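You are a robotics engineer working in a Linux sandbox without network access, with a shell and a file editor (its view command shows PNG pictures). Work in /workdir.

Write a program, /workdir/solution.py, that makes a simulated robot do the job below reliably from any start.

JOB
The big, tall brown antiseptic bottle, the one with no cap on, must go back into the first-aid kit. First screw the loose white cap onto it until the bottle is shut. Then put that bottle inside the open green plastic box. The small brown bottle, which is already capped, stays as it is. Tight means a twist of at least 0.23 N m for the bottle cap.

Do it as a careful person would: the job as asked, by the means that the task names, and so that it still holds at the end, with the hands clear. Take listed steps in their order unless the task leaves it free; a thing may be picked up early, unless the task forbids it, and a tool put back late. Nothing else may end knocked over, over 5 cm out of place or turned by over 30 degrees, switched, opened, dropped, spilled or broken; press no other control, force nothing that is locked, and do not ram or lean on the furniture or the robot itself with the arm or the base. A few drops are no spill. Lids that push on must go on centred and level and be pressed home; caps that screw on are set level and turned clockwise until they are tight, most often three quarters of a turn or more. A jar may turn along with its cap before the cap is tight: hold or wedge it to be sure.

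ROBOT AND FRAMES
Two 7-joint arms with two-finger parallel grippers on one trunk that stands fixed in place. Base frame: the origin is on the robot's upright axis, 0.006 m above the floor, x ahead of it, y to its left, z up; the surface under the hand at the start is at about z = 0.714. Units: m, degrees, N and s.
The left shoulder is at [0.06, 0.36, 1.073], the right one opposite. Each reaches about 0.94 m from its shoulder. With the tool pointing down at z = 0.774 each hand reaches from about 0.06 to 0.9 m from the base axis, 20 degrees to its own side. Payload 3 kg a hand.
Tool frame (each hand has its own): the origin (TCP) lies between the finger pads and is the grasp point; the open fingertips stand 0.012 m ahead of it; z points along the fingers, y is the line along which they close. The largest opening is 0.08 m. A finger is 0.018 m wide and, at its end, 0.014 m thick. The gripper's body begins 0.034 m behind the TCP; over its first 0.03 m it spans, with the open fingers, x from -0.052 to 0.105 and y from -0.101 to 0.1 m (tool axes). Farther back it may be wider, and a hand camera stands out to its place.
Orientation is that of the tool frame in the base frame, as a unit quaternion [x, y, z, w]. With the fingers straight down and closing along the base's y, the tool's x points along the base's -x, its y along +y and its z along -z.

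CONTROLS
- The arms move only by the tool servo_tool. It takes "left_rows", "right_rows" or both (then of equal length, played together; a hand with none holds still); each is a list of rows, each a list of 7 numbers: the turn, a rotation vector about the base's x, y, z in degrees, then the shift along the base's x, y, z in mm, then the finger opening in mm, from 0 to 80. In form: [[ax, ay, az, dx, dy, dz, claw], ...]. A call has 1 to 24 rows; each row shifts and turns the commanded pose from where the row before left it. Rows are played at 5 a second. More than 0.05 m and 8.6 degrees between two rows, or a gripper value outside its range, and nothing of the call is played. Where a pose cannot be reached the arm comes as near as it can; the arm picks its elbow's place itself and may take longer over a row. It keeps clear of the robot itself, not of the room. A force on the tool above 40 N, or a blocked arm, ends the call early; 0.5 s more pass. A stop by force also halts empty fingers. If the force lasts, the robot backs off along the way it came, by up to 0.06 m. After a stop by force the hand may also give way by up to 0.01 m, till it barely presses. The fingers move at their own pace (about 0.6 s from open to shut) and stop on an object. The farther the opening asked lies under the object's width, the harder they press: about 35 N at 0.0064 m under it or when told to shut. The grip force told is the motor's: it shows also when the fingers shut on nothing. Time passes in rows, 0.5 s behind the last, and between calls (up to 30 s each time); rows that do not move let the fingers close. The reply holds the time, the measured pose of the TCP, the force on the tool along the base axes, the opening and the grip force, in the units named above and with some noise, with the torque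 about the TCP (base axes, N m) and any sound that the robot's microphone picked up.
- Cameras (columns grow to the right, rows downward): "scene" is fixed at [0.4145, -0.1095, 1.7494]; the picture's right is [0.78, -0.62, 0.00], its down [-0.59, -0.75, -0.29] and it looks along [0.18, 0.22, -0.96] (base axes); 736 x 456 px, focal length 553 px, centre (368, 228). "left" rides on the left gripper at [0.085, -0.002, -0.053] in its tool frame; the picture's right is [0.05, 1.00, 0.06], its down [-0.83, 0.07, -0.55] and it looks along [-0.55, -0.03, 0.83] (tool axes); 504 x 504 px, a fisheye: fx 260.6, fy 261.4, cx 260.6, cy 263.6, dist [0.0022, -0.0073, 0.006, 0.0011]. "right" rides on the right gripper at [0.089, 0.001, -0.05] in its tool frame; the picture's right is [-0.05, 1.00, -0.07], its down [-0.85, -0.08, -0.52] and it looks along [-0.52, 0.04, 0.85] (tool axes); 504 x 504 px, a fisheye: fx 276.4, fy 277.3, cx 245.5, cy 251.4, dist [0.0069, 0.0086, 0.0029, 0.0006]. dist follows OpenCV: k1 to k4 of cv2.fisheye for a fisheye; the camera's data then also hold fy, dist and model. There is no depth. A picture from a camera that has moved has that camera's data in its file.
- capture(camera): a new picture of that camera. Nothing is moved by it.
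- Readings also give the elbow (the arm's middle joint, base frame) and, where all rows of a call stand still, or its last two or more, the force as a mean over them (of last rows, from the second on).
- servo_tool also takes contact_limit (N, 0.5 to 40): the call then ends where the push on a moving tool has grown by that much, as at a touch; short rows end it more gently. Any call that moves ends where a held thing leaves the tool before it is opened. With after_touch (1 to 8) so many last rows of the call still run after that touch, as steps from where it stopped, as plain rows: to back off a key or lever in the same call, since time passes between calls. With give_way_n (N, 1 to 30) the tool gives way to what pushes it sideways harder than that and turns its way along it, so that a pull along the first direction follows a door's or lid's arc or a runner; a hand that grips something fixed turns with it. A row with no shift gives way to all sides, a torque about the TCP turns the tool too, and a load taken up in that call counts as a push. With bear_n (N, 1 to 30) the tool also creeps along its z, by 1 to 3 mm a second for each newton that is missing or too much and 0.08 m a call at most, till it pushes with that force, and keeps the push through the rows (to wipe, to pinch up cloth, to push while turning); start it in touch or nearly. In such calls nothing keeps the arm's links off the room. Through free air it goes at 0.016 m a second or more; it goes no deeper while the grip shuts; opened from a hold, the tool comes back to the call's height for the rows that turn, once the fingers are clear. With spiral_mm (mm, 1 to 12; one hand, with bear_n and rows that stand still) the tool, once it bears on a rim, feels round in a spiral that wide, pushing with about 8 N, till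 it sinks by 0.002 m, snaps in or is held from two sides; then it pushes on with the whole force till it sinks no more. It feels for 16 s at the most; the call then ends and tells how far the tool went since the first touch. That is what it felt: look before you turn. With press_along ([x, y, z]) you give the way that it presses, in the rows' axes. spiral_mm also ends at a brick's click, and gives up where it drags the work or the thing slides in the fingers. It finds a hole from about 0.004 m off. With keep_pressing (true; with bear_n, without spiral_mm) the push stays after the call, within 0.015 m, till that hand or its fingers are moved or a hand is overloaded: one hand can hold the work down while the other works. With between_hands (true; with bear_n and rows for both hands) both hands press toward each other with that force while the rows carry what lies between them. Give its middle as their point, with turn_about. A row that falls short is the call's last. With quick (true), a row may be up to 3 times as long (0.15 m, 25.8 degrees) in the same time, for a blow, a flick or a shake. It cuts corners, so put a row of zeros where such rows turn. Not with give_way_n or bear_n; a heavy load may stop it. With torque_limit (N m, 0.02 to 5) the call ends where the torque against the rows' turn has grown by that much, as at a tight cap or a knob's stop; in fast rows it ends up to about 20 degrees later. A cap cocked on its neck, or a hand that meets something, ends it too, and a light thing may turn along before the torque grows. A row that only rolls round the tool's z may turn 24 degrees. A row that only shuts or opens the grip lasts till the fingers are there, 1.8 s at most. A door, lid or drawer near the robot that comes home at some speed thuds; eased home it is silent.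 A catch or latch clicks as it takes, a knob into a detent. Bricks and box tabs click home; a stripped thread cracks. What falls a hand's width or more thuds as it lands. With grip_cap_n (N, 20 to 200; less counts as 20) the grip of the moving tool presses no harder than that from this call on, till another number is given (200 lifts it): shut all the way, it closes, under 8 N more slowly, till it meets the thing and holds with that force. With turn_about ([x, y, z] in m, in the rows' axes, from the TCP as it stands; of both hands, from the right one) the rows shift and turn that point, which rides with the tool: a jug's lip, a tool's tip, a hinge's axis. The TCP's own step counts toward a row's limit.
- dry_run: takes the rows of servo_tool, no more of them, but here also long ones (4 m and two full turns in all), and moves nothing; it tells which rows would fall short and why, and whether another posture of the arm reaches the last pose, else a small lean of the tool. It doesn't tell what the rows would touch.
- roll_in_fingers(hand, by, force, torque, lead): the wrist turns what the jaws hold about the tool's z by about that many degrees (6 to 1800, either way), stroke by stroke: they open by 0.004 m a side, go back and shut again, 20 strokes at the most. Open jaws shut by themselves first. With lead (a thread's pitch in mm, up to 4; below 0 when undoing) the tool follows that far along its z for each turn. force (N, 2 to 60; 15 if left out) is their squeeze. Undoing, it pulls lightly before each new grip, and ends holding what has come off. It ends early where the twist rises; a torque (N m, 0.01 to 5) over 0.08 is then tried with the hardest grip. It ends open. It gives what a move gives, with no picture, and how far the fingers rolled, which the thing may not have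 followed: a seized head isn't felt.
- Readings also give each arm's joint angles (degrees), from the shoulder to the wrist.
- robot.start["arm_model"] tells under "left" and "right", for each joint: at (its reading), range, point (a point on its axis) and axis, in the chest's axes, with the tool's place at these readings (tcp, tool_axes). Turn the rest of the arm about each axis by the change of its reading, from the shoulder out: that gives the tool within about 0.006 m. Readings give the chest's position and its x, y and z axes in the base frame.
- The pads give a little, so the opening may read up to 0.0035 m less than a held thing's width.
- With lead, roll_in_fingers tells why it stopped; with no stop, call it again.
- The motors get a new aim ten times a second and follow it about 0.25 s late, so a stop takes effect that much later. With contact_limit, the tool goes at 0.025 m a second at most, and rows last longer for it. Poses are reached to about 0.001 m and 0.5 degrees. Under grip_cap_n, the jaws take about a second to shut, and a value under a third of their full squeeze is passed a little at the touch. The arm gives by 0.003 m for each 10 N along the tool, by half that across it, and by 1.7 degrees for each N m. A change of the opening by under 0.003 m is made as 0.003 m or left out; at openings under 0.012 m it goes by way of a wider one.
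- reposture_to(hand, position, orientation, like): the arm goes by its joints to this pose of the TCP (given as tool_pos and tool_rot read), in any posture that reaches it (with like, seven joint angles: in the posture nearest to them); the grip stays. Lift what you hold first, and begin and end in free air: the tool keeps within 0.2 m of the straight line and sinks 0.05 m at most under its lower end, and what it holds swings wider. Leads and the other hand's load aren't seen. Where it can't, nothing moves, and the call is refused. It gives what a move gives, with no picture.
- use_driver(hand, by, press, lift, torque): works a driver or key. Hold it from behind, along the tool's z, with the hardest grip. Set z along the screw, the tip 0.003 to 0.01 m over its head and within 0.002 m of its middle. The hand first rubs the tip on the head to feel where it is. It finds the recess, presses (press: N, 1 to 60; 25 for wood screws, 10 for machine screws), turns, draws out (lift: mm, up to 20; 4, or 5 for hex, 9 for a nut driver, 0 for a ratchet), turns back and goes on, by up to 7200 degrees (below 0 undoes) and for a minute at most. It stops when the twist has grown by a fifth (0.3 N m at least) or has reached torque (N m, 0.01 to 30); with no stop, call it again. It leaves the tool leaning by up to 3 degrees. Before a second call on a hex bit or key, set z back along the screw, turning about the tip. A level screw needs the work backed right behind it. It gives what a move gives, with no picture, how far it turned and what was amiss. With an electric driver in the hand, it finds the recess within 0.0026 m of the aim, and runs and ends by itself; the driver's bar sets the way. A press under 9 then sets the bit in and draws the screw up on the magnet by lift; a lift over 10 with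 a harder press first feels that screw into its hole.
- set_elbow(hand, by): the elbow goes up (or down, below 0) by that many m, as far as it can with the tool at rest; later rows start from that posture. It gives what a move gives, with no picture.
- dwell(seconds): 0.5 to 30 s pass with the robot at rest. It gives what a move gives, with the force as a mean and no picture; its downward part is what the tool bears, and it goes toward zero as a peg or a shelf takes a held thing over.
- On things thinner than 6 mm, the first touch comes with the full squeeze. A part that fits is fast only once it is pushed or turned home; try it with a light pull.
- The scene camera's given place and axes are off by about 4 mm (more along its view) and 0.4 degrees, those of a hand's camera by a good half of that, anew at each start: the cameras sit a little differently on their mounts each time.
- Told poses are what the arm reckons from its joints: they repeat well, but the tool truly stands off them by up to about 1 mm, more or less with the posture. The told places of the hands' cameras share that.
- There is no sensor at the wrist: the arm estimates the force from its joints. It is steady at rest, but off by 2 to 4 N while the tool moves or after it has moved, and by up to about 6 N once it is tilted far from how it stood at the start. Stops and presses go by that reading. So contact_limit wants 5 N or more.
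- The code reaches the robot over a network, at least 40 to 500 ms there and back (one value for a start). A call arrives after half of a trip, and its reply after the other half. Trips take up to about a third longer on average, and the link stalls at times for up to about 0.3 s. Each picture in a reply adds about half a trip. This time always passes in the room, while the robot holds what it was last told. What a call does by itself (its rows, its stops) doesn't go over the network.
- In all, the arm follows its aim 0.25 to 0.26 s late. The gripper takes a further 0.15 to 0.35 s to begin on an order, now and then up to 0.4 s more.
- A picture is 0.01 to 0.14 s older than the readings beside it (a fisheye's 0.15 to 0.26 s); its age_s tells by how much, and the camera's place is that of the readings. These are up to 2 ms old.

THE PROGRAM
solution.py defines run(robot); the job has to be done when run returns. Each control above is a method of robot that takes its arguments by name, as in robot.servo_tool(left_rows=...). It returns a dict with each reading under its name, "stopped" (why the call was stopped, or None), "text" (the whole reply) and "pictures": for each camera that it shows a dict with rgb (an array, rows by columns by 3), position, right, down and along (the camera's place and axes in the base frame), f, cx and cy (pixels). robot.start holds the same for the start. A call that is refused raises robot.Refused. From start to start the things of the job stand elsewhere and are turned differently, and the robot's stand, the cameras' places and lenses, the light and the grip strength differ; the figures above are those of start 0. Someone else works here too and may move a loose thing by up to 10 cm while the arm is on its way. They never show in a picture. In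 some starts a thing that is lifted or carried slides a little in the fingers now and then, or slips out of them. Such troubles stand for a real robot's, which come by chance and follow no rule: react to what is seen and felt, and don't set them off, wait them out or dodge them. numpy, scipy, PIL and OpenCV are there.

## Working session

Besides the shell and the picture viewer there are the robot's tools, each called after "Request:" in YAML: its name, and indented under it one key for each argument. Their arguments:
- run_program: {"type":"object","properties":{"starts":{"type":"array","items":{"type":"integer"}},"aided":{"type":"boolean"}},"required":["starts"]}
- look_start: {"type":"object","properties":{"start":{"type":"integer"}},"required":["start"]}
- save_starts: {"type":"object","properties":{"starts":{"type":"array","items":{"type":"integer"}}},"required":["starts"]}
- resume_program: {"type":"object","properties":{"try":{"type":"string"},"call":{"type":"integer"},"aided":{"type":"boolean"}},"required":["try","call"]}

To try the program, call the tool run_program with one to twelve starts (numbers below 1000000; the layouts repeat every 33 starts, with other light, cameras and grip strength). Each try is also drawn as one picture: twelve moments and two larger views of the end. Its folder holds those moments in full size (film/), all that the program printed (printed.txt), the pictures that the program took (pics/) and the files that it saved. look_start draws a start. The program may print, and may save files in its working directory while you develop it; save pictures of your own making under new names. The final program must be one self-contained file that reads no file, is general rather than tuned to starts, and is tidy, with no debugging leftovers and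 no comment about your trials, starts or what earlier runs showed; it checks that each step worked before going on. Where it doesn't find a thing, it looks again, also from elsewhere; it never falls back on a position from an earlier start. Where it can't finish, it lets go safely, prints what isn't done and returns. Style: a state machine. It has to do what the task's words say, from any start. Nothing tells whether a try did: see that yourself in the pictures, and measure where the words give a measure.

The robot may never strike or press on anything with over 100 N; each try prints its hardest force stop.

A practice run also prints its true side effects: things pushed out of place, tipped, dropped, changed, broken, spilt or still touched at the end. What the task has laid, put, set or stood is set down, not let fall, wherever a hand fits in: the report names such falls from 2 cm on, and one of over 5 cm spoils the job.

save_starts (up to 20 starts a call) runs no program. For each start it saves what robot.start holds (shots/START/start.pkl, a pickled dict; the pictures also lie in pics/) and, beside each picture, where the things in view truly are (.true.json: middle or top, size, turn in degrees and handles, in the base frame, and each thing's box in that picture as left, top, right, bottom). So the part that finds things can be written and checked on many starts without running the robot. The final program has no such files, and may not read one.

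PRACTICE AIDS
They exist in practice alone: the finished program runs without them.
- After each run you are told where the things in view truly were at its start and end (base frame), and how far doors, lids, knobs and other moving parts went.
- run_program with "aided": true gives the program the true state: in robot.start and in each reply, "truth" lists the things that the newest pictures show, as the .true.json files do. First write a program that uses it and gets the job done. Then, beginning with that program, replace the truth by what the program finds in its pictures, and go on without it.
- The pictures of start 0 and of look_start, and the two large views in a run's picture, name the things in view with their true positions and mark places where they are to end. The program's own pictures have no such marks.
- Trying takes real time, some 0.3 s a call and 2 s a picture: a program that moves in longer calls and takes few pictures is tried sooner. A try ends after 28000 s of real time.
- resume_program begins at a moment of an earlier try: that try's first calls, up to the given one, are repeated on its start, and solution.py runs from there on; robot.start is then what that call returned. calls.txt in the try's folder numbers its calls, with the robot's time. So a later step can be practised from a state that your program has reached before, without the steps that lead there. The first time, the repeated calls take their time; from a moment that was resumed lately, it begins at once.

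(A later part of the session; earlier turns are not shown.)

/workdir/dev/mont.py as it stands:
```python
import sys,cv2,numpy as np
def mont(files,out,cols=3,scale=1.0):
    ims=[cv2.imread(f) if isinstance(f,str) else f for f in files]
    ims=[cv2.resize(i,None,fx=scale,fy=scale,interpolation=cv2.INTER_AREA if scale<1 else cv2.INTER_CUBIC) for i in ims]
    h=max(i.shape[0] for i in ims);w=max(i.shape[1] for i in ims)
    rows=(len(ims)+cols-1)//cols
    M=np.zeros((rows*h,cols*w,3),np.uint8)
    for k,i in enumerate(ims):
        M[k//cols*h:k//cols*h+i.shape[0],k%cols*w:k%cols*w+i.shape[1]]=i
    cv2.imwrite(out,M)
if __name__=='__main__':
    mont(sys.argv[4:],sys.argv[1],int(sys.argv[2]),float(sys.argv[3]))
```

View /workdir/dev/m1.png

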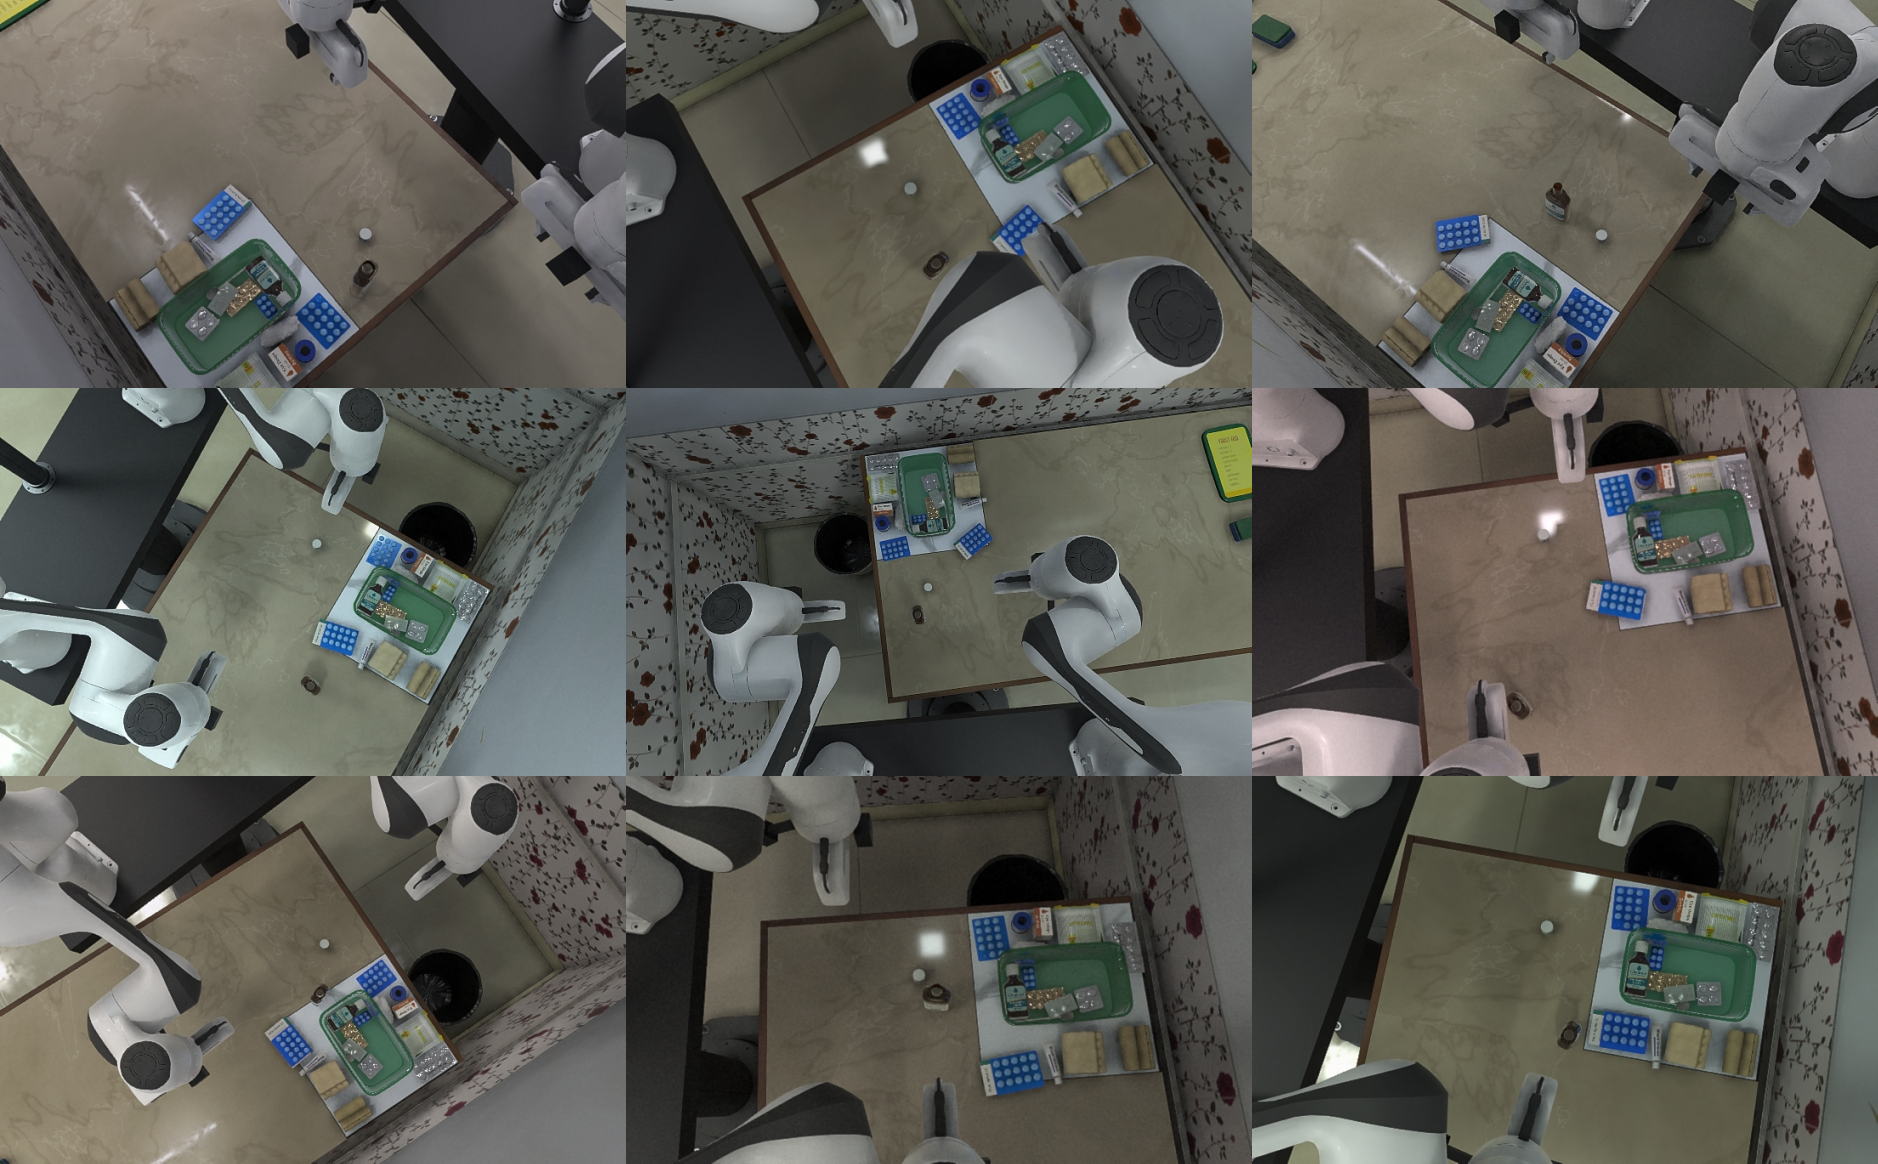

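View /workdir/dev/m2.png

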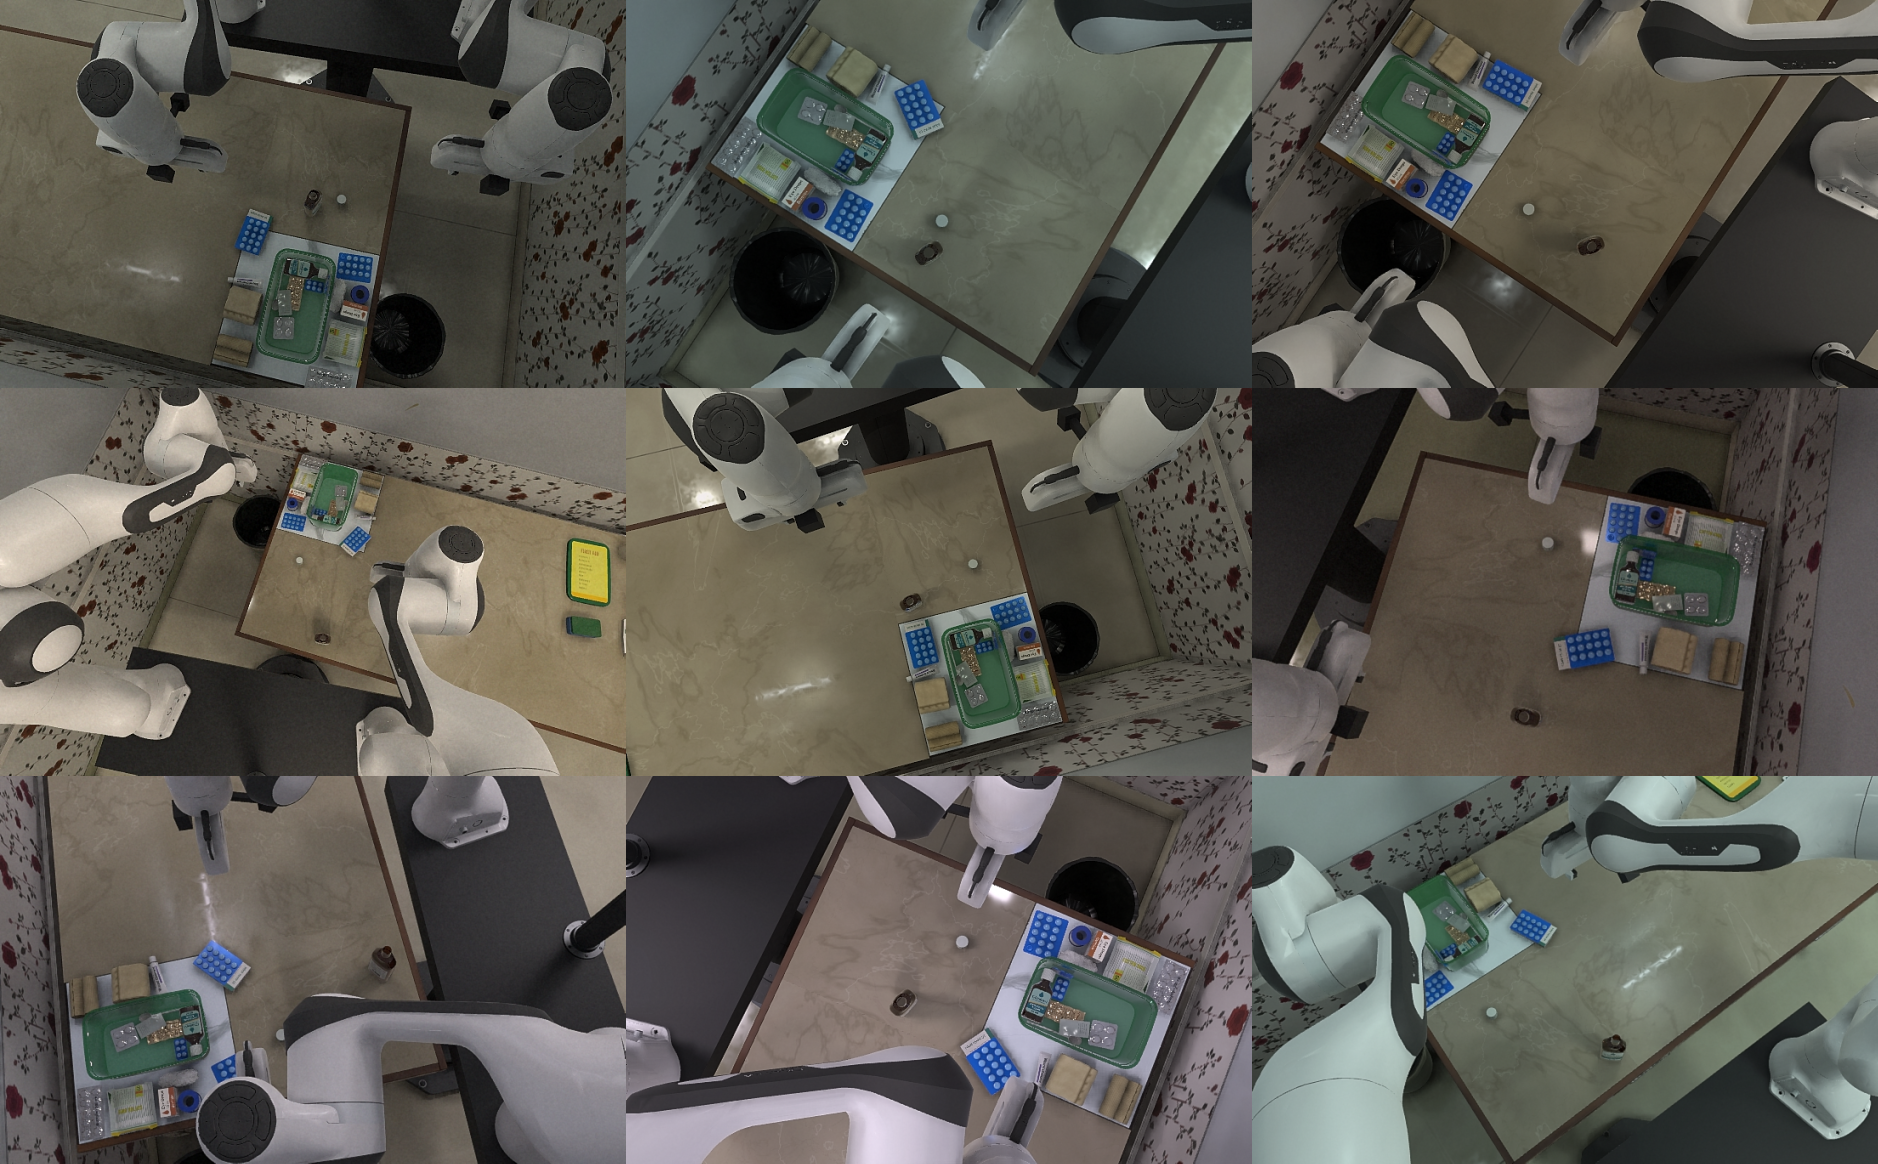

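View /workdir/dev/m3.png

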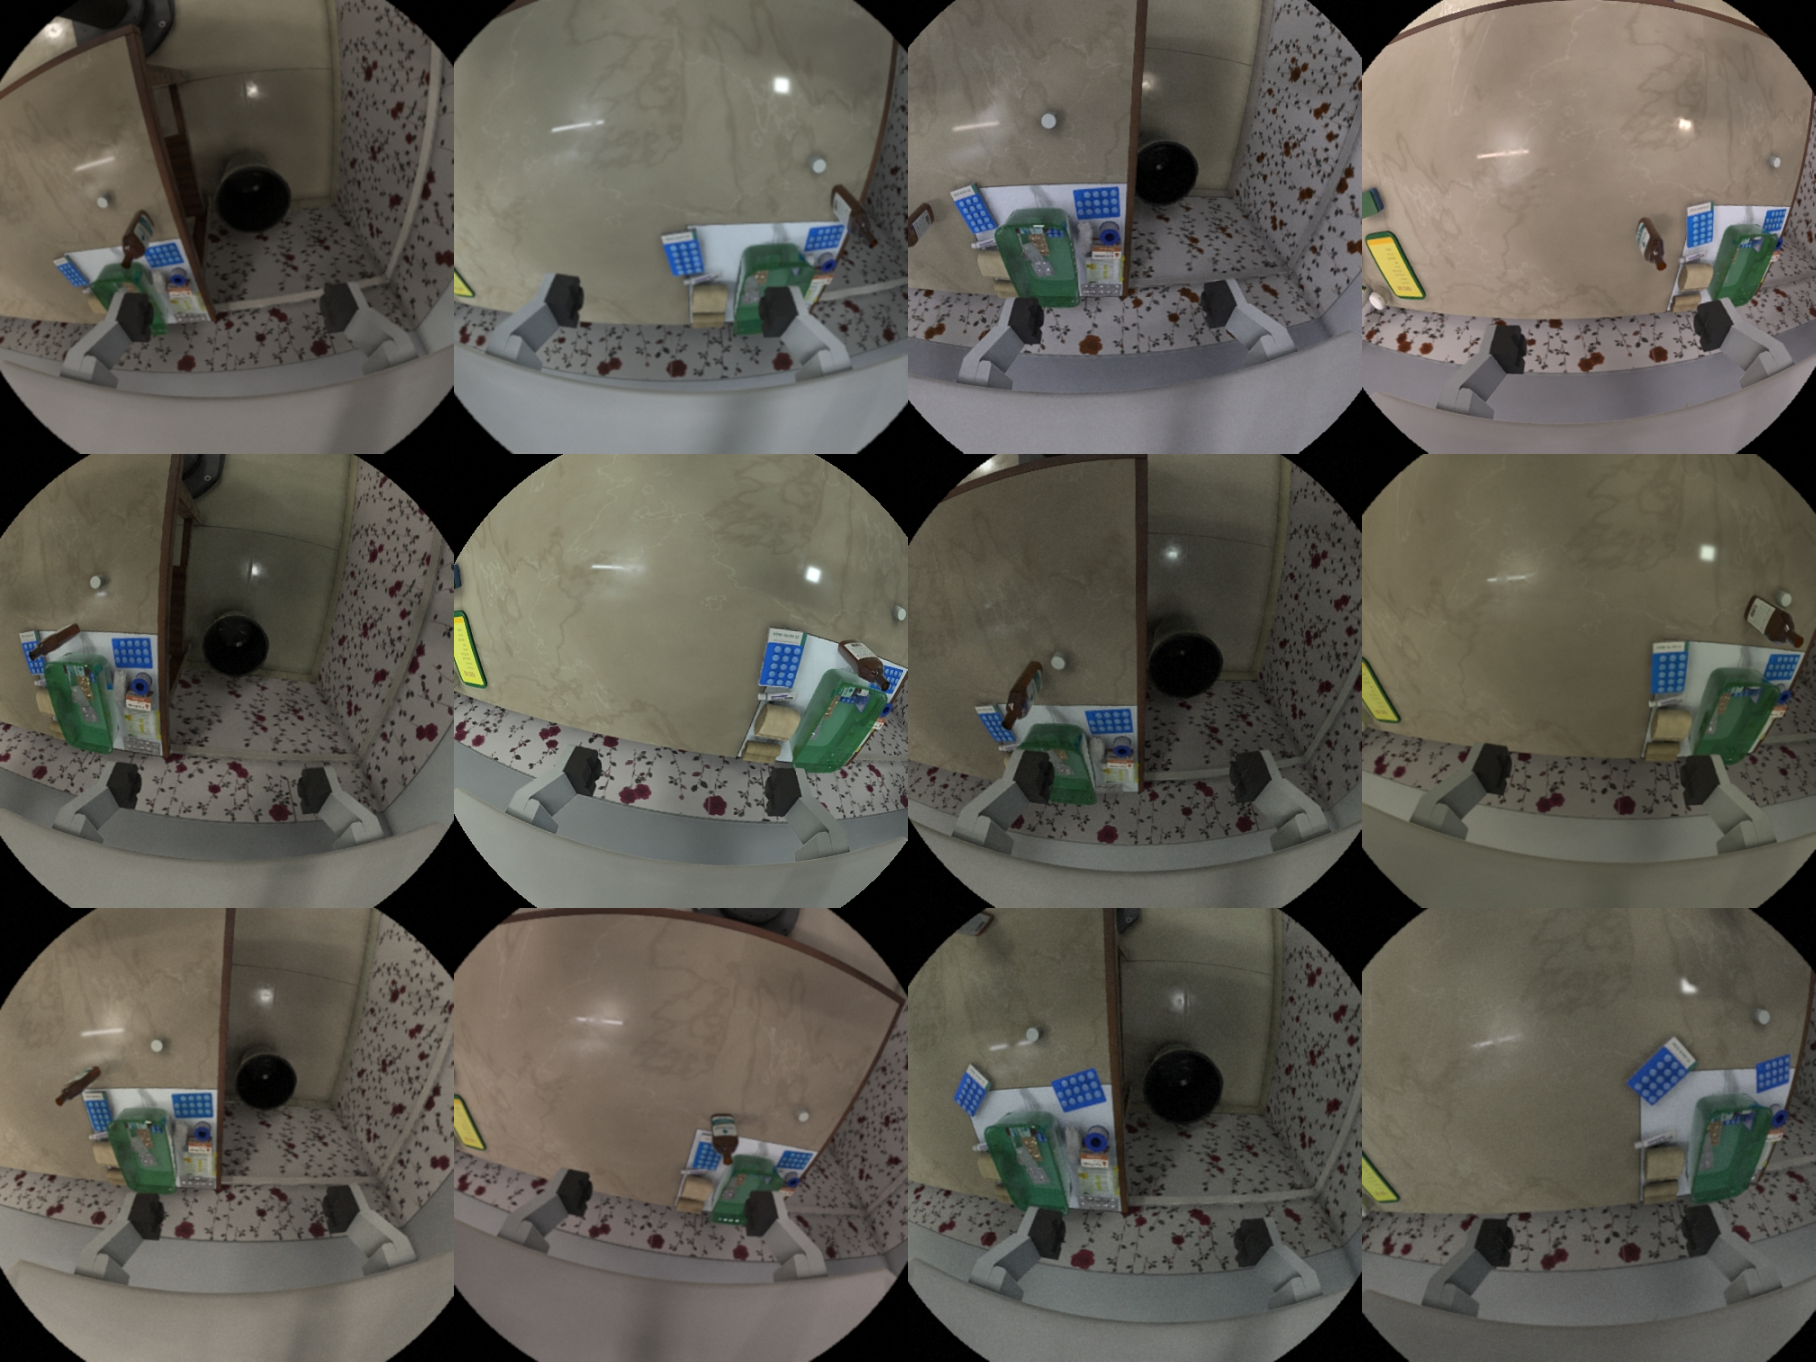

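```bash
cd /workdir; cat > dev/kin.py <<'E'
import numpy as np,pickle
from scipy.spatial.transform import Rotation as Rot
from scipy.optimize import least_squares
st=pickle.load(open('/workdir/shots/0/start.pkl','rb'))
CH=np.array(st['chest position'])
def fk(hand,q,full=False):
    m=st['arm_model'][hand]
    R=np.eye(3);t=np.zeros(3);pts=[]
    for i in range(7):
        p=np.array(m['point'][i]);a=np.array(m['axis'][i]);a/=np.linalg.norm(a)
        pts.append(R@p+t+CH)
        r=Rot.from_rotvec(a*np.radians(q[i]-m['at'][i])).as_matrix()
        t=t+R@(p-r@p);R=R@r
    P=R@np.array(m['tcp'])+t+CH; T=R@np.array(m['tool_axes']).T
    return (P,T,np.array(pts)) if full else (P,T)
def ik(hand,P,T,q0,w=1e-4):
    rg=np.array(st['arm_model'][hand]['range'])
    def f(q):
        p,t=fk(hand,q)
        return np.r_[(p-P)*10,Rot.from_matrix(t@T.T).as_rotvec(),w*(q-q0)]
    r=least_squares(f,np.clip(q0,rg[:,0]+1,rg[:,1]-1),bounds=(rg[:,0],rg[:,1]),max_nfev=60)
    e=f(r.x)
    return r.x,np.linalg.norm(e[:3])*100,np.degrees(np.linalg.norm(e[3:6]))
def aim(az,tilt):
    """tool z leans by tilt from down toward azimuth az; the camera (tool x) is on the az side / on top"""
    a,t=np.radians([az,tilt]);h=np.array([np.cos(a),np.sin(a),0]);u=np.array([0,0,1.])
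    z=h*np.sin(t)-u*np.cos(t);x=h*np.cos(t)+u*np.sin(t)
    return np.c_[x,np.cross(z,x),z]
if __name__=='__main__':
    np.set_printoptions(precision=3,suppress=True,linewidth=200)
    rng=np.random.default_rng(0)
    for az in (60,90,120):
        print('az',az)
        for k in range(8):
            q0=np.array([0,20,0,110,0,60,0.])+rng.normal(0,1,7)*[20,10,20,10,80,30,100]
            q,e,a=ik('right',np.array([.45,-.05,.76]),aim(az,80),q0)
            if e<1 and a<1: print(q.round(),fk('right',q,True)[2][[3,4]].ravel())
    for tilt in (30,40,45,50,55,60):
        q,e,a=ik('left',np.array([.898,.027,.845]),aim(-21.6,tilt),np.array([20,70,0,50,0,20,-180.]))
        print(tilt,q.round(),e,a)
E
python3 dev/kin.py; python3 - <<'E'
import cv2
a=cv2.imread('/workdir/shots/3/pics/000_scene.png')[80:330,440:736]
b=cv2.imread('/workdir/shots/18/pics/000_scene.png')[50:300,50:346]
c=cv2.imread('/workdir/shots/27/pics/000_scene.png')[0:250,30:326]
import numpy as np
cv2.imwrite('/workdir/dev/m1.png',cv2.resize(np.hstack([a,b,c]),None,fx=2,fy=2,interpolation=cv2.INTER_CUBIC))
E
```

```text
az 60
[-25.  54.  40. 139. 132.  58. -24.] [ 0.347 -0.435  1.209  0.387 -0.233  0.875]
[ -6.  44.  26. 141. 137.  69. -14.] [ 0.335 -0.353  1.249  0.374 -0.225  0.88 ]
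[  0.  42.  21. 142. 139.  72. -12.] [ 0.329 -0.329  1.256  0.371 -0.223  0.881]
[ 35.  39.  -7. 144. 149.  84.   3.] [ 0.28  -0.219  1.269  0.352 -0.211  0.883]
[ 62.  44. -27. 145. 160.  92.  16.] [ 0.221 -0.138  1.25   0.335 -0.202  0.879]
[ 20.  39.   5. 143. 144.  80.  -4.] [ 0.304 -0.264  1.268  0.36  -0.216  0.882]
az 90
[ -2.  44.  19. 131.  99.  66.   4.] [ 0.337 -0.345  1.245  0.444 -0.239  0.882]
[ -40.   96.   46.  105. -139.  -33. -158.] [ 0.335 -0.513  0.985  0.482 -0.268  0.716]
[ -8.  46.  24. 131.  97.  62.   4.] [ 0.341 -0.365  1.239  0.444 -0.239  0.882]
[ -40.   96.   46.  105. -140.  -33. -158.] [ 0.335 -0.513  0.985  0.483 -0.268  0.716]
[-21.  51.  36. 131.  91.  53.   3.] [ 0.347 -0.418  1.218  0.445 -0.239  0.882]
[ 18.  42.  -1. 132. 107.  78.   7.] [ 0.318 -0.275  1.254  0.44  -0.239  0.882]
[-21.  52.  36. 131.  91.  52.   3.] [ 0.347 -0.419  1.217  0.445 -0.239  0.882]
[-18.  50.  34. 131.  92.  55.   3.] [ 0.346 -0.407  1.223  0.445 -0.239  0.882]
az 120
[  9.  49.   8. 115.  70.  80.  18.] [ 0.346 -0.306  1.221  0.521 -0.227  0.878]
[-19.  57.  35. 117.  50.  62.  27.] [ 0.361 -0.413  1.189  0.511 -0.234  0.873]
[-11.  53.  27. 116.  57.  68.  23.] [ 0.358 -0.379  1.204  0.515 -0.232  0.876]
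[-10.  53.  26. 116.  58.  68.  23.] [ 0.358 -0.374  1.206  0.516 -0.231  0.876]
[-51.  90.  59. 121.  -5.  46.  63.] [ 0.315 -0.559  1.028  0.481 -0.26   0.836]
30 [  22.   83.   -0.   27.    0.   38. -180.] 4.1531761034393 2.3975512105401453
40 [  22.   77.    0.   43.   -0.   20. -180.] 0.001310640461510176 0.00044231692077097227
45 [  22.   76.    0.   47.   -0.   12. -180.] 0.00022785997318731788 0.0003727163453487452
50 [  22.   76.   -0.   49.   -0.    4. -180.] 0.000304381528120266 0.0007691546814217652
55 [  22.   78.   -0.   49.   -0.   -2. -180.] 0.0004951809342949806 0.0010254713761138278
60 [  22.   80.   -0.   48.    0.   -8. -180.] 0.0005191797587550478 0.001237075427226844
```

View /workdir/dev/m1.png

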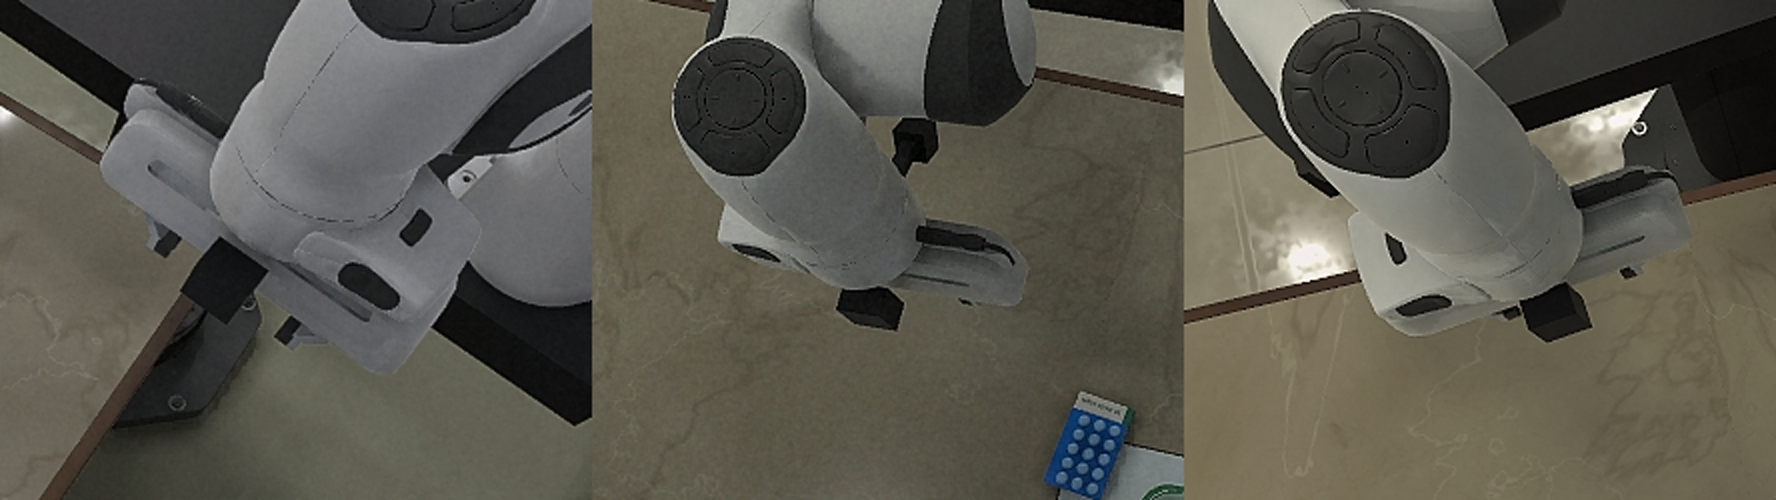

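```bash
cd /workdir; cat > dev/base.py <<'E'
import numpy as np, cv2, pickle, os
from scipy.spatial.transform import Rotation as Rot
UP=np.array([0,0,1.])
def aim(az,tilt):
    a,t=np.radians([az,tilt]);h=np.array([np.cos(a),np.sin(a),0])
    z=h*np.sin(t)-UP*np.cos(t);x=h*np.cos(t)+UP*np.sin(t)
    return np.c_[x,np.cross(z,x),z]
class B:
    def __init__(s,robot):
        s.r=robot;s.last=robot.start;s.claw={h:(80 if robot.start[h+'_grip_force']<3 else 0) for h in('left','right')};s.n=0
        np.set_printoptions(precision=4,suppress=True,linewidth=200)
    def pos(s,h): return np.array(s.last[h+'_tool_pos'])
    def rot(s,h): return Rot.from_quat(s.last[h+'_tool_rot']).as_matrix()
    def call(s,name,**k):
        r=getattr(s.r,name)(**k)
        if 'left_tool_pos' in r or 'right_tool_pos' in r: s.last={**s.last,**r}
        return r
    def rows(s,h,p=None,R=None,step=40,turn=8):
        d=np.zeros(3) if p is None else (np.array(p)-s.pos(h))*1000
        w=np.zeros(3) if R is None else Rot.from_matrix(R@s.rot(h).T).as_rotvec(degrees=True)
        n=int(max(1,np.ceil(np.linalg.norm(d)/step),np.ceil(np.linalg.norm(w)/turn)))
        return [[*map(float,w/n),*map(float,d/n),s.claw[h]]]*n
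    def move(s,h,p=None,R=None,claw=None,step=40,turn=8,**k):
        if claw is not None: s.claw[h]=claw
        rows=s.rows(h,p,R,step,turn)
        for i in range(0,len(rows),24):
            r=s.call('servo_tool',**{h+'_rows':rows[i:i+24]},**k)
            if r['stopped']: break
        s.show(h,r,p)
        return r
    def show(s,h,r,p=None):
        l=s.last
        print('t',l['t'],h,s.pos(h),'err',None if p is None else ((s.pos(h)-p)*1000).round(1),'F',l[h+'_wrist_force'],'T',l[h+'_torque'],'w',l[h+'_gripper_width'],'g',l[h+'_grip_force'],'q',l[h+'_joint angles'],'STOP' if r['stopped'] else '',r['stopped'] or '',list(r.get('pictures',{})))
    def snap(s,c,name=''):
        r=s.call('capture',camera=c);s.n+=1
        pickle.dump({**s.last,**r},open(f'snap{s.n:02d}_{c}_{name}.pkl','wb'))
        return r
def truth(r):
    T=r['truth']
    if isinstance(T,dict): T=T['things']
    b=[t for t in T if t['name']=='antiseptic bottle' and t['size'][2]>.12]
    x=[t for t in T if t['name']=='first-aid box']
    c=sorted([t for t in T if t['name']=='bottle cap'],key=lambda t:t['centre'][0])
    return [v[0] if v else None for v in (b,c,x)]
E
cat > dev/e1.py <<'E'
def run(robot):
    b=B(robot);print(os.getcwd(),os.path.exists('/workdir/dev'))
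    bo,ca,bx=truth(robot.start);print(bo,ca,bx)
    tz=bo['foot_top_z'][0]
    r=b.move('right',[.5,-.2,1.0],aim(180,0));print(r['text'],r.keys())
    r=b.call('dry_run',right_rows=b.rows('right',[.47,-.15,.95],aim(90,90)));print(r)
    b.move('right',[.47,-.15,.95],aim(90,90))
    b.move('left',[.5,.2,1.05],aim(180,0))
    P=np.array(bo['centre']);P[2]=bo['foot_top_z'][1]
    b.move('left',P+[0,0,.12]);r=b.snap('left','bottle12');print(r['text'],r.keys())
    b.move('left',P+[0,0,.04]);b.snap('left','bottle4');b.snap('right','hand')
    b.move('left',P+[0,0,0]);b.snap('left','bottle0')
    b.move('right',[P[0],P[1]-.16,tz+.10]);b.snap('right','side');b.snap('scene')
    b.move('left',P+[0,0,.08])
    C=np.array(ca['centre'])
    b.move('left',[C[0],C[1],P[2]+.08]);b.move('left',C+[0,0,.12]);b.snap('left','cap12')
    b.move('left',C+[0,0,.3])
    b.move('right',[P[0],P[1]-.05,tz+.09]);b.snap('right','side2')
    b.move('right',[P[0],P[1]-.2,tz+.2])
    X=np.array(bx['centre'])
    b.move('left',None,aim(90,0));b.move('left',None,aim(0,0))
    b.move('left',[X[0]-.08,X[1]+.03,tz+.22],aim(-15,40));b.snap('left','box');b.snap('scene')
    b.move('left',[X[0]-.03,X[1]+.03,tz+.14],aim(-15,40));b.snap('left','box2')
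E
cat dev/base.py dev/e1.py > solution.py
```

```text
(no output)
```

Request:
run_program:
  starts: [0]
  aided: true

```text
start 0: the program ran to its end; ended at 46 s after 29 calls; force stops 0; side effects: none; picture: runs/003_start0/film.png
truly, at the start (base frame, m): antiseptic bottle middle [0.471, 0.048, 0.78], turned 180.0 degrees; first-aid box middle [0.862, 0.099, 0.751], turned -89.0 degrees; tablet strip middle [0.732, -0.057, 0.727], turned -90.0 degrees; plaster pack middle [0.722, -0.056, 0.719], turned -90.0 degrees; tube cap middle [0.843, -0.071, 0.724], turned 6.0 degrees; ointment tube middle [0.839, -0.034, 0.719], turned 6.0 degrees; antiseptic bottle middle [0.78, 0.099, 0.729], turned 1.0 degrees; crepe bandage middle [0.891, -0.024, 0.736]; bottle cap middle [0.594, 0.131, 0.724], turned -101.0 degrees; medicine spoon middle [0.832, 0.047, 0.72], turned -88.0 degrees; vitamin strip middle [0.84, 0.086, 0.72], turned -89.0 degrees; empty foil wrapper middle [0.865, 0.068, 0.723], its own corners [[0.833, 0.075, 0.723], [0.842, 0.045, 0.723], [0.898, 0.062, 0.722], [0.889, 0.092, 0.722]], 100% lying open; bottle cap middle [0.78, 0.142, 0.729], turned 1.0 degrees; tablet strip middle [0.715, 0.216, 0.716], turned 5.0 degrees; cut tablet strip middle [0.812, 0.129, 0.719], turned -89.0 degrees; short tablet strip middle [0.8, 0.157, 0.732], turned 90.0 degrees
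truly, at the end (base frame, m): antiseptic bottle middle [0.471, 0.048, 0.78], turned 180.0 degrees; first-aid box middle [0.862, 0.099, 0.751], turned -89.0 degrees; short tablet strip middle [0.8, 0.157, 0.732], turned 90.0 degrees; cut tablet strip middle [0.812, 0.129, 0.719], turned -89.0 degrees; bottle cap middle [0.78, 0.142, 0.729], turned 1.0 degrees; antiseptic bottle middle [0.78, 0.099, 0.729], turned 1.0 degrees; vitamin strip middle [0.84, 0.086, 0.72], turned -89.0 degrees; cotton wool wad middle [0.825, 0.188, 0.722]; empty foil wrapper middle [0.865, 0.068, 0.723], its own corners [[0.833, 0.075, 0.723], [0.842, 0.045, 0.723], [0.898, 0.062, 0.722], [0.889, 0.092, 0.722]], 100% lying open; medicine spoon middle [0.832, 0.047, 0.72], turned -88.0 degrees; eye drop carton middle [0.847, 0.232, 0.73], turned -92.0 degrees; tape spool middle [0.808, 0.238, 0.728], turned -90.0 degrees; antacid strip middle [0.922, 0.079, 0.719], turned -79.0 degrees; cotton bud pouch middle [0.923, 0.226, 0.721]; crepe bandage middle [0.891, -0.024, 0.736]; tablet strip middle [0.715, 0.216, 0.716], turned 5.0 degrees
9, -3.2, 143.6, 90.8, 91.0, 21.8]   []
t 8.6 left [0.5004 0.1996 1.0493] err [ 0.4 -0.4 -0.7] F [0.5, 0.7, 0.1] T [0.05, 0.1, -0.09] w 0.08 g 0.0 q [4.7, -12.3, 14.8, 135.3, 3.6, 56.9, 17.3]   []
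t 10.7 left [0.4705 0.0482 0.9663] err [-0.5  0.2  0.3] F [0.5, 1.7, 0.1] T [-0.16, 0.06, -0.05] w 0.08 g 0.1 q [12.2, 2.9, 25.1, 132.1, -1.9, 45.4, 38.6]   []
taken dict_keys(['stopped', 'text', 'taken', 'truth', 'pictures'])
t 13.0 left [0.4712 0.0479 0.8857] err [ 0.2 -0.1 -0.3] F [0.9, 1.1, 0.4] T [-0.19, 0.18, 0.01] w 0.08 g 0.1 q [13.6, 12.9, 23.1, 134.1, -8.9, 34.4, 43.5]   []
t 16.0 left [0.4706 0.0482 0.8473] err [-0.4  0.2  1.3] F [-0.9, 0.0, 0.0] T [-0.05, -0.14, -0.09] w 0.08 g 0.0 q [15.2, 18.2, 20.8, 134.1, -13.1, 29.5, 46.4]   []
t 18.8 right [ 0.4714 -0.1125  0.8139] err [ 0.4 -0.5 -0.1] F [-2.0, -1.0, -1.6] T [0.2, -0.22, 0.16] w 0.08 g 0.1 q [6.6, 39.0, -0.8, 132.6, 95.9, 90.1, 8.5]   []
t 21.6 left [0.4711 0.0482 0.926 ] err [0.1 0.2 0. ] F [0.3, 0.5, -0.3] T [-0.14, 0.13, -0.13] w 0.08 g 0.0 q [12.7, 7.6, 24.4, 133.6, -4.9, 39.6, 40.7]   []
t 23.4 left [0.595  0.131  0.9268] err [1.  0.  0.8] F [-0.1, 0.9, 0.1] T [-0.26, -0.13, -0.21] w 0.08 g 0.0 q [5.8, 17.2, 17.9, 119.5, -7.3, 44.4, 28.0]   []
t 25.1 left [0.594  0.1307 0.8429] err [ 0.  -0.3 -1.1] F [0.3, 0.2, 1.3] T [-0.14, -0.07, -0.09] w 0.08 g 0.0 q [8.0, 26.5, 15.0, 120.3, -11.8, 34.6, 31.2]   []
t 28.1 left [0.5932 0.1316 1.0244] err [-0.8  0.6  0.4] F [0.3, 0.5, 0.4] T [0.01, 0.16, -0.02] w 0.08 g 0.1 q [5.5, 8.6, 18.4, 115.3, -3.2, 56.6, 25.4]   []
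t 29.7 right [ 0.4706 -0.0014  0.8039] err [-0.4  0.6 -0.1] F [-2.1, -0.9, -1.6] T [0.18, -0.25, 0.29] w 0.08 g 0.2 q [13.0, 42.6, 7.5, 127.1, 107.4, 82.3, 8.6]   []
t 32.6 right [ 0.4709 -0.1521  0.914 ] err [-0.1 -0.1  0. ] F [-1.1, 0.0, -3.4] T [0.31, -0.18, 0.36] w 0.08 g 0.0 q [1.3, 20.9, -1.2, 141.5, 90.4, 90.5, 17.6]   []
t 36.0 left [0.5933 0.1311 1.024 ] err None F [0.4, 1.4, -0.1] T [-0.17, 0.0, -0.16] w 0.08 g 0.1 q [0.2, 9.0, 23.9, 115.1, -4.4, 56.9, -63.9]   []
t 39.5 left [0.5938 0.1316 1.0241] err None F [0.6, 1.3, 0.2] T [-0.05, 0.0, -0.07] w 0.08 g 0.1 q [-5.8, 9.4, 30.1, 115.2, -5.3, 56.8, -153.2]   []
t 41.9 left [0.7816 0.1296 0.9339] err [-0.4  0.6 -0.1] F [0.4, 2.6, -0.2] T [-0.38, 0.08, -0.23] w 0.08 g 0.1 q [5.0, 36.8, 9.4, 101.1, -47.5, 3.7, -138.1]   []
t 45.2 left [0.8319 0.1288 0.8541] err [-0.1 -0.2  0.1] F [1.7, 3.1, -1.6] T [-0.27, -0.02, -0.35] w 0.08 g 0.1 q [5.8, 53.3, 8.3, 84.7, -47.5, 3.2, -140.0]   []
```

```bash
cd /workdir/runs/003_start0; ls . pics film; head -40 printed.txt | cut -c1-700; cat calls.txt | cut -c1-150 | head -8; python3 ../../dev/mont.py ../../dev/m1.png 3 1.15 $(ls pics/*left.png pics/*right.png | grep -v 000_ | sort)
```

```text
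.:
calls.txt
film
film.png
pics
printed.txt
snap01_left_bottle12.pkl
snap02_left_bottle4.pkl
snap03_right_hand.pkl
snap04_left_bottle0.pkl
snap05_right_side.pkl
snap06_scene_.pkl
snap07_left_cap12.pkl
snap08_right_side2.pkl
snap09_left_box.pkl
snap10_scene_.pkl
snap11_left_box2.pkl
solution.py

film:
00_0s.png
01_7s.png
02_13s.png
03_19s.png
04_20s.png
05_25s.png
06_25s.png
07_30s.png
08_36s.png
09_42s.png
10_43s.png
11_46s.png

pics:
000_left.json
000_left.png
000_right.json
000_right.png
000_scene.json
000_scene.png
007_left.json
007_left.png
010_left.json
010_left.png
011_right.json
011_right.png
013_left.json
013_left.png
016_right.json
016_right.png
017_scene.json
017_scene.png
022_left.json
022_left.png
025_right.json
025_right.png
033_left.json
033_left.png
034_scene.json
034_scene.png
036_left.json
036_left.png
/workdir/runs/003_start0 True
{'name': 'antiseptic bottle', 'centre': [0.471, 0.048, 0.78], 'size': [0.053, 0.031, 0.132], 'yaw': 180.0, 'tilt': 0, 'foot_top_z': [0.714, 0.846]} {'name': 'bottle cap', 'centre': [0.594, 0.131, 0.724], 'size': [0.023, 0.023, 0.021], 'yaw': -101.0, 'tilt': 0, 'foot_top_z': [0.714, 0.735]} {'name': 'first-aid box', 'centre': [0.862, 0.099, 0.751], 'size': [0.145, 0.237, 0.074], 'yaw': -89.0, 'tilt': 0, 'foot_top_z': [0.714, 0.788]}
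t 1.9 right [ 0.4995 -0.2001  0.9991] err [-0.5 -0.1 -0.9] F [0.8, 0.9, 1.8] T [-0.1, 0.16, 0.03] w 0.08 g 0.2 q [15.1, -8.3, 4.8, 139.6, 1.0, 48.5, 19.3]   []
t: 1.9
left_tool_pos: [0.4712, 0.3243, 1.039]
left_tool_rot: [0.0, 1.0, 0.0, -0.001]
left_wrist_force: [0.5, 0.5, 0.1]
left_torque: [-0.09, 0.05, -0.07]
left_gripper_width: 0.08
left_grip_force: 0.0
left_joint angles: [-0.7, -21.4, 5.5, 146.0, 2.4, 55.3, 3.0]
left_elbow: [0.021, 0.352, 1.3971]
right_tool_pos: [0.4995, -0.2001, 0.9991]
right_tool_rot: [0.0, 1.0, 0.001, 0.001]
right_wrist_force: [0.8, 0.9, 1.8]
right_torque: [-0.1, 0.16, 0.03]
right_gripper_width: 0.08
right_grip_force: 0.2
right_joint angles: [15.1, -8.3, 4.8, 139.6, 1.0, 48.5, 19.3]
right_elbow: [0.092, -0.3441, 1.398]
right joints allow a turn about the tool's z of: [100.0, -230.0]
chest position: [0.0002, -0.0, 1.073]
chest axes: [[1.0, -0.0001, -0.0002], [0.0001, 1.0, -0.0001], [0.0002, 0.0001, 1.0]] dict_keys(['stopped', 'text', 't', 'left_tool_pos', 'left_tool_rot', 'left_wrist_force', 'left_torque', 'left_gripper_width', 'left_grip_force', 'left_joint angles', 'left_elbow', 'right_tool_pos', 'right_tool_rot', 'right_wrist_force', 'right_torque', 'right_gripper_width', 'right_grip_force', 'right_joint angles', 'right_elbow', "right joints allow a turn about the tool's z of", 'chest position', 'chest axes', 'truth', 'pictures'])
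{'stopped': None, 'text': 'every row is in reach', 'every row is in reach': '', 'truth': [{'name': 'antiseptic bottle', 'centre': [0.471, 0.048, 0.78], 'size': [0.053, 0.031, 0.132], 'yaw': 180.0, 'tilt': 0, 'foot_top_z': [0.714, 0.846]}, {'name': 'first-aid box', 'centre': [0.862, 0.099, 0.751], 'size': [0.145, 0.237, 0.074], 'yaw': -89.0, 'tilt': 0, 'foot_top_z': [0.714, 0.788]}, {'name': 'plaster pack', 'centre': [0.722, -0.056, 0.719], 'size': [0.066, 0.104, 0.01], 'yaw': -90.0, 'tilt': 0, 'foot_top_z': [0.714, 0.724]}, {'name': 'tablet strip', 'centre': [0.732, -0.057, 0.727], 'size': [0.064, 0.086, 0.005], 'yaw': -90.0, 'tilt': 0, 'foot_top_z': [0.724, 0.729]}, {'name': 'bottle cap', '
t 6.7 right [ 0.4715 -0.1507  0.9504] err [ 1.5 -0.7  0.4] F [-2.7, -0.8, -2.4] T [0.32, -0.11, 0.35] w 0.08 g 0.1 q [3.5, 14.9, -3.2, 143.6, 90.8, 91.0, 21.8]   []
t 8.6 left [0.5004 0.1996 1.0493] err [ 0.4 -0.4 -0.7] F [0.5, 0.7, 0.1] T [0.05, 0.1, -0.09] w 0.08 g 0.0 q [4.7, -12.3, 14.8, 135.3, 3.6, 56.9, 17.3]   []
t 10.7 left [0.4705 0.0482 0.9663] err [-0.5  0.2  0.3] F [0.5, 1.7, 0.1] T [-0.16, 0.06, -0.05] w 0.08 g 0.1 q [12.2, 2.9, 25.1, 132.1, -1.9, 45.4, 38.6]   []
taken dict_keys(['stopped', 'text', 'taken', 'truth', 'pictures'])
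t 13.0 left [0.4712 0.0479 0.8857] err [ 0.2 -0.1 -0.3] F [0.9, 1.1, 0.4] T [-0.19, 0.18, 0.01] w 0.08 g 0.1 q [13.6, 12.9, 23.1, 134.1, -8.9, 34.4, 43.5]   []
t 16.0 left [0.4706 0.0482 0.8473] err [-0.4  0.2  1.3] F [-0.9, 0.0, 0.0] T [-0.05, -0.14, -0.09] w 0.08 g 0.0 q [15.2, 18.2, 20.8, 134.1, -13.1, 29.5, 46.4]   []
t 18.8 right [ 0.4714 -0.1125  0.8139] err [ 0.4 -0.5 -0.1] F [-2.0, -1.0, -1.6] T [0.2, -0.22, 0.16] w 0.08 g 0.1 q [6.6, 39.0, -0.8, 132.6, 95.9, 90.1, 8.5]   []
t 21.6 left [0.4711 0.0482 0.926 ] err [0.1 0.2 0. ] F [0.3, 0.5, -0.3] T [-0.14, 0.13, -0.13] w 0.08 g 0.0 q [12.7, 7.6, 24.4, 133.6, -4.9, 39.6, 40.7]   []
t 23.4 left [0.595  0.131  0.9268] err [1.  0.  0.8] F [-0.1, 0.9, 0.1] T [-0.26, -0.13, -0.21] w 0.08 g 0.0 q [5.8, 17.2, 17.9, 119.5, -7.3, 44.4, 28.0]   []
t 25.1 left [0.594  0.1307 0.8429] err [ 0.  -0.3 -1.1] F [0.3, 0.2, 1.3] T [-0.14, -0.07, -0.09] w 0.08 g 0.0 q [8.0, 26.5, 15.0, 120.3, -11.8, 34.6, 31.2]   []
t 28.1 left [0.5932 0.1316 1.0244] err [-0.8  0.6  0.4] F [0.3, 0.5, 0.4] T [0.01, 0.16, -0.02] w 0.08 g 0.1 q [5.5, 8.6, 18.4, 115.3, -3.2, 56.6, 25.4]   []
t 29.7 right [ 0.4706 -0.0014  0.8039] err [-0.4  0.6 -0.1] F [-2.1, -0.9, -1.6] T [0.18, -0.25, 0.29] w 0.08 g 0.2 q [13.0, 42.6, 7.5, 127.1, 107.4, 82.3, 8.6]   []
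t 32.6 right [ 0.4709 -0.1521  0.914 ] err [-0.1 -0.1  0. ] F [-1.1, 0.0, -3.4] T [0.31, -0.18, 0.36] w 0.08 g 0.0 q [1.3, 20.9, -1.2, 141.5, 90.4, 90.5, 17.6]   []
t 36.0 left [0.5933 0.1311 1.024 ] err None F [0.4, 1.4, -0.1] T [-0.17, 0.0, -0.16] w 0.08 g 0.1 q [0.2, 9.0, 23.9, 115.1, -4.4, 56.9, -63.9]   []
t 39.5 left [0.5938 0.1316 1.0241] err None F [0.6, 1.3, 0.2] T [-0.05, 0.0, -0.07] w 0.08 g 0.1 q [-5.8, 9.4, 30.1, 115.2, -5.3, 56.8, -153.2]   []
t 41.9 left [0.7816 0.1296 0.9339] err [-0.4  0.6 -0.1] F [0.4, 2.6, -0.2] T [-0.38, 0.08, -0.23] w 0.08 g 0.1 q [5.0, 36.8, 9.4, 101.1, -47.5, 3.7, -138.1]   []
1 1.9 s servo_tool
2 2.4 s dry_run
3 6.7 s servo_tool
4 8.6 s servo_tool
5 10.7 s servo_tool
6 11.2 s capture
7 13.0 s servo_tool
8 13.7 s capture
```

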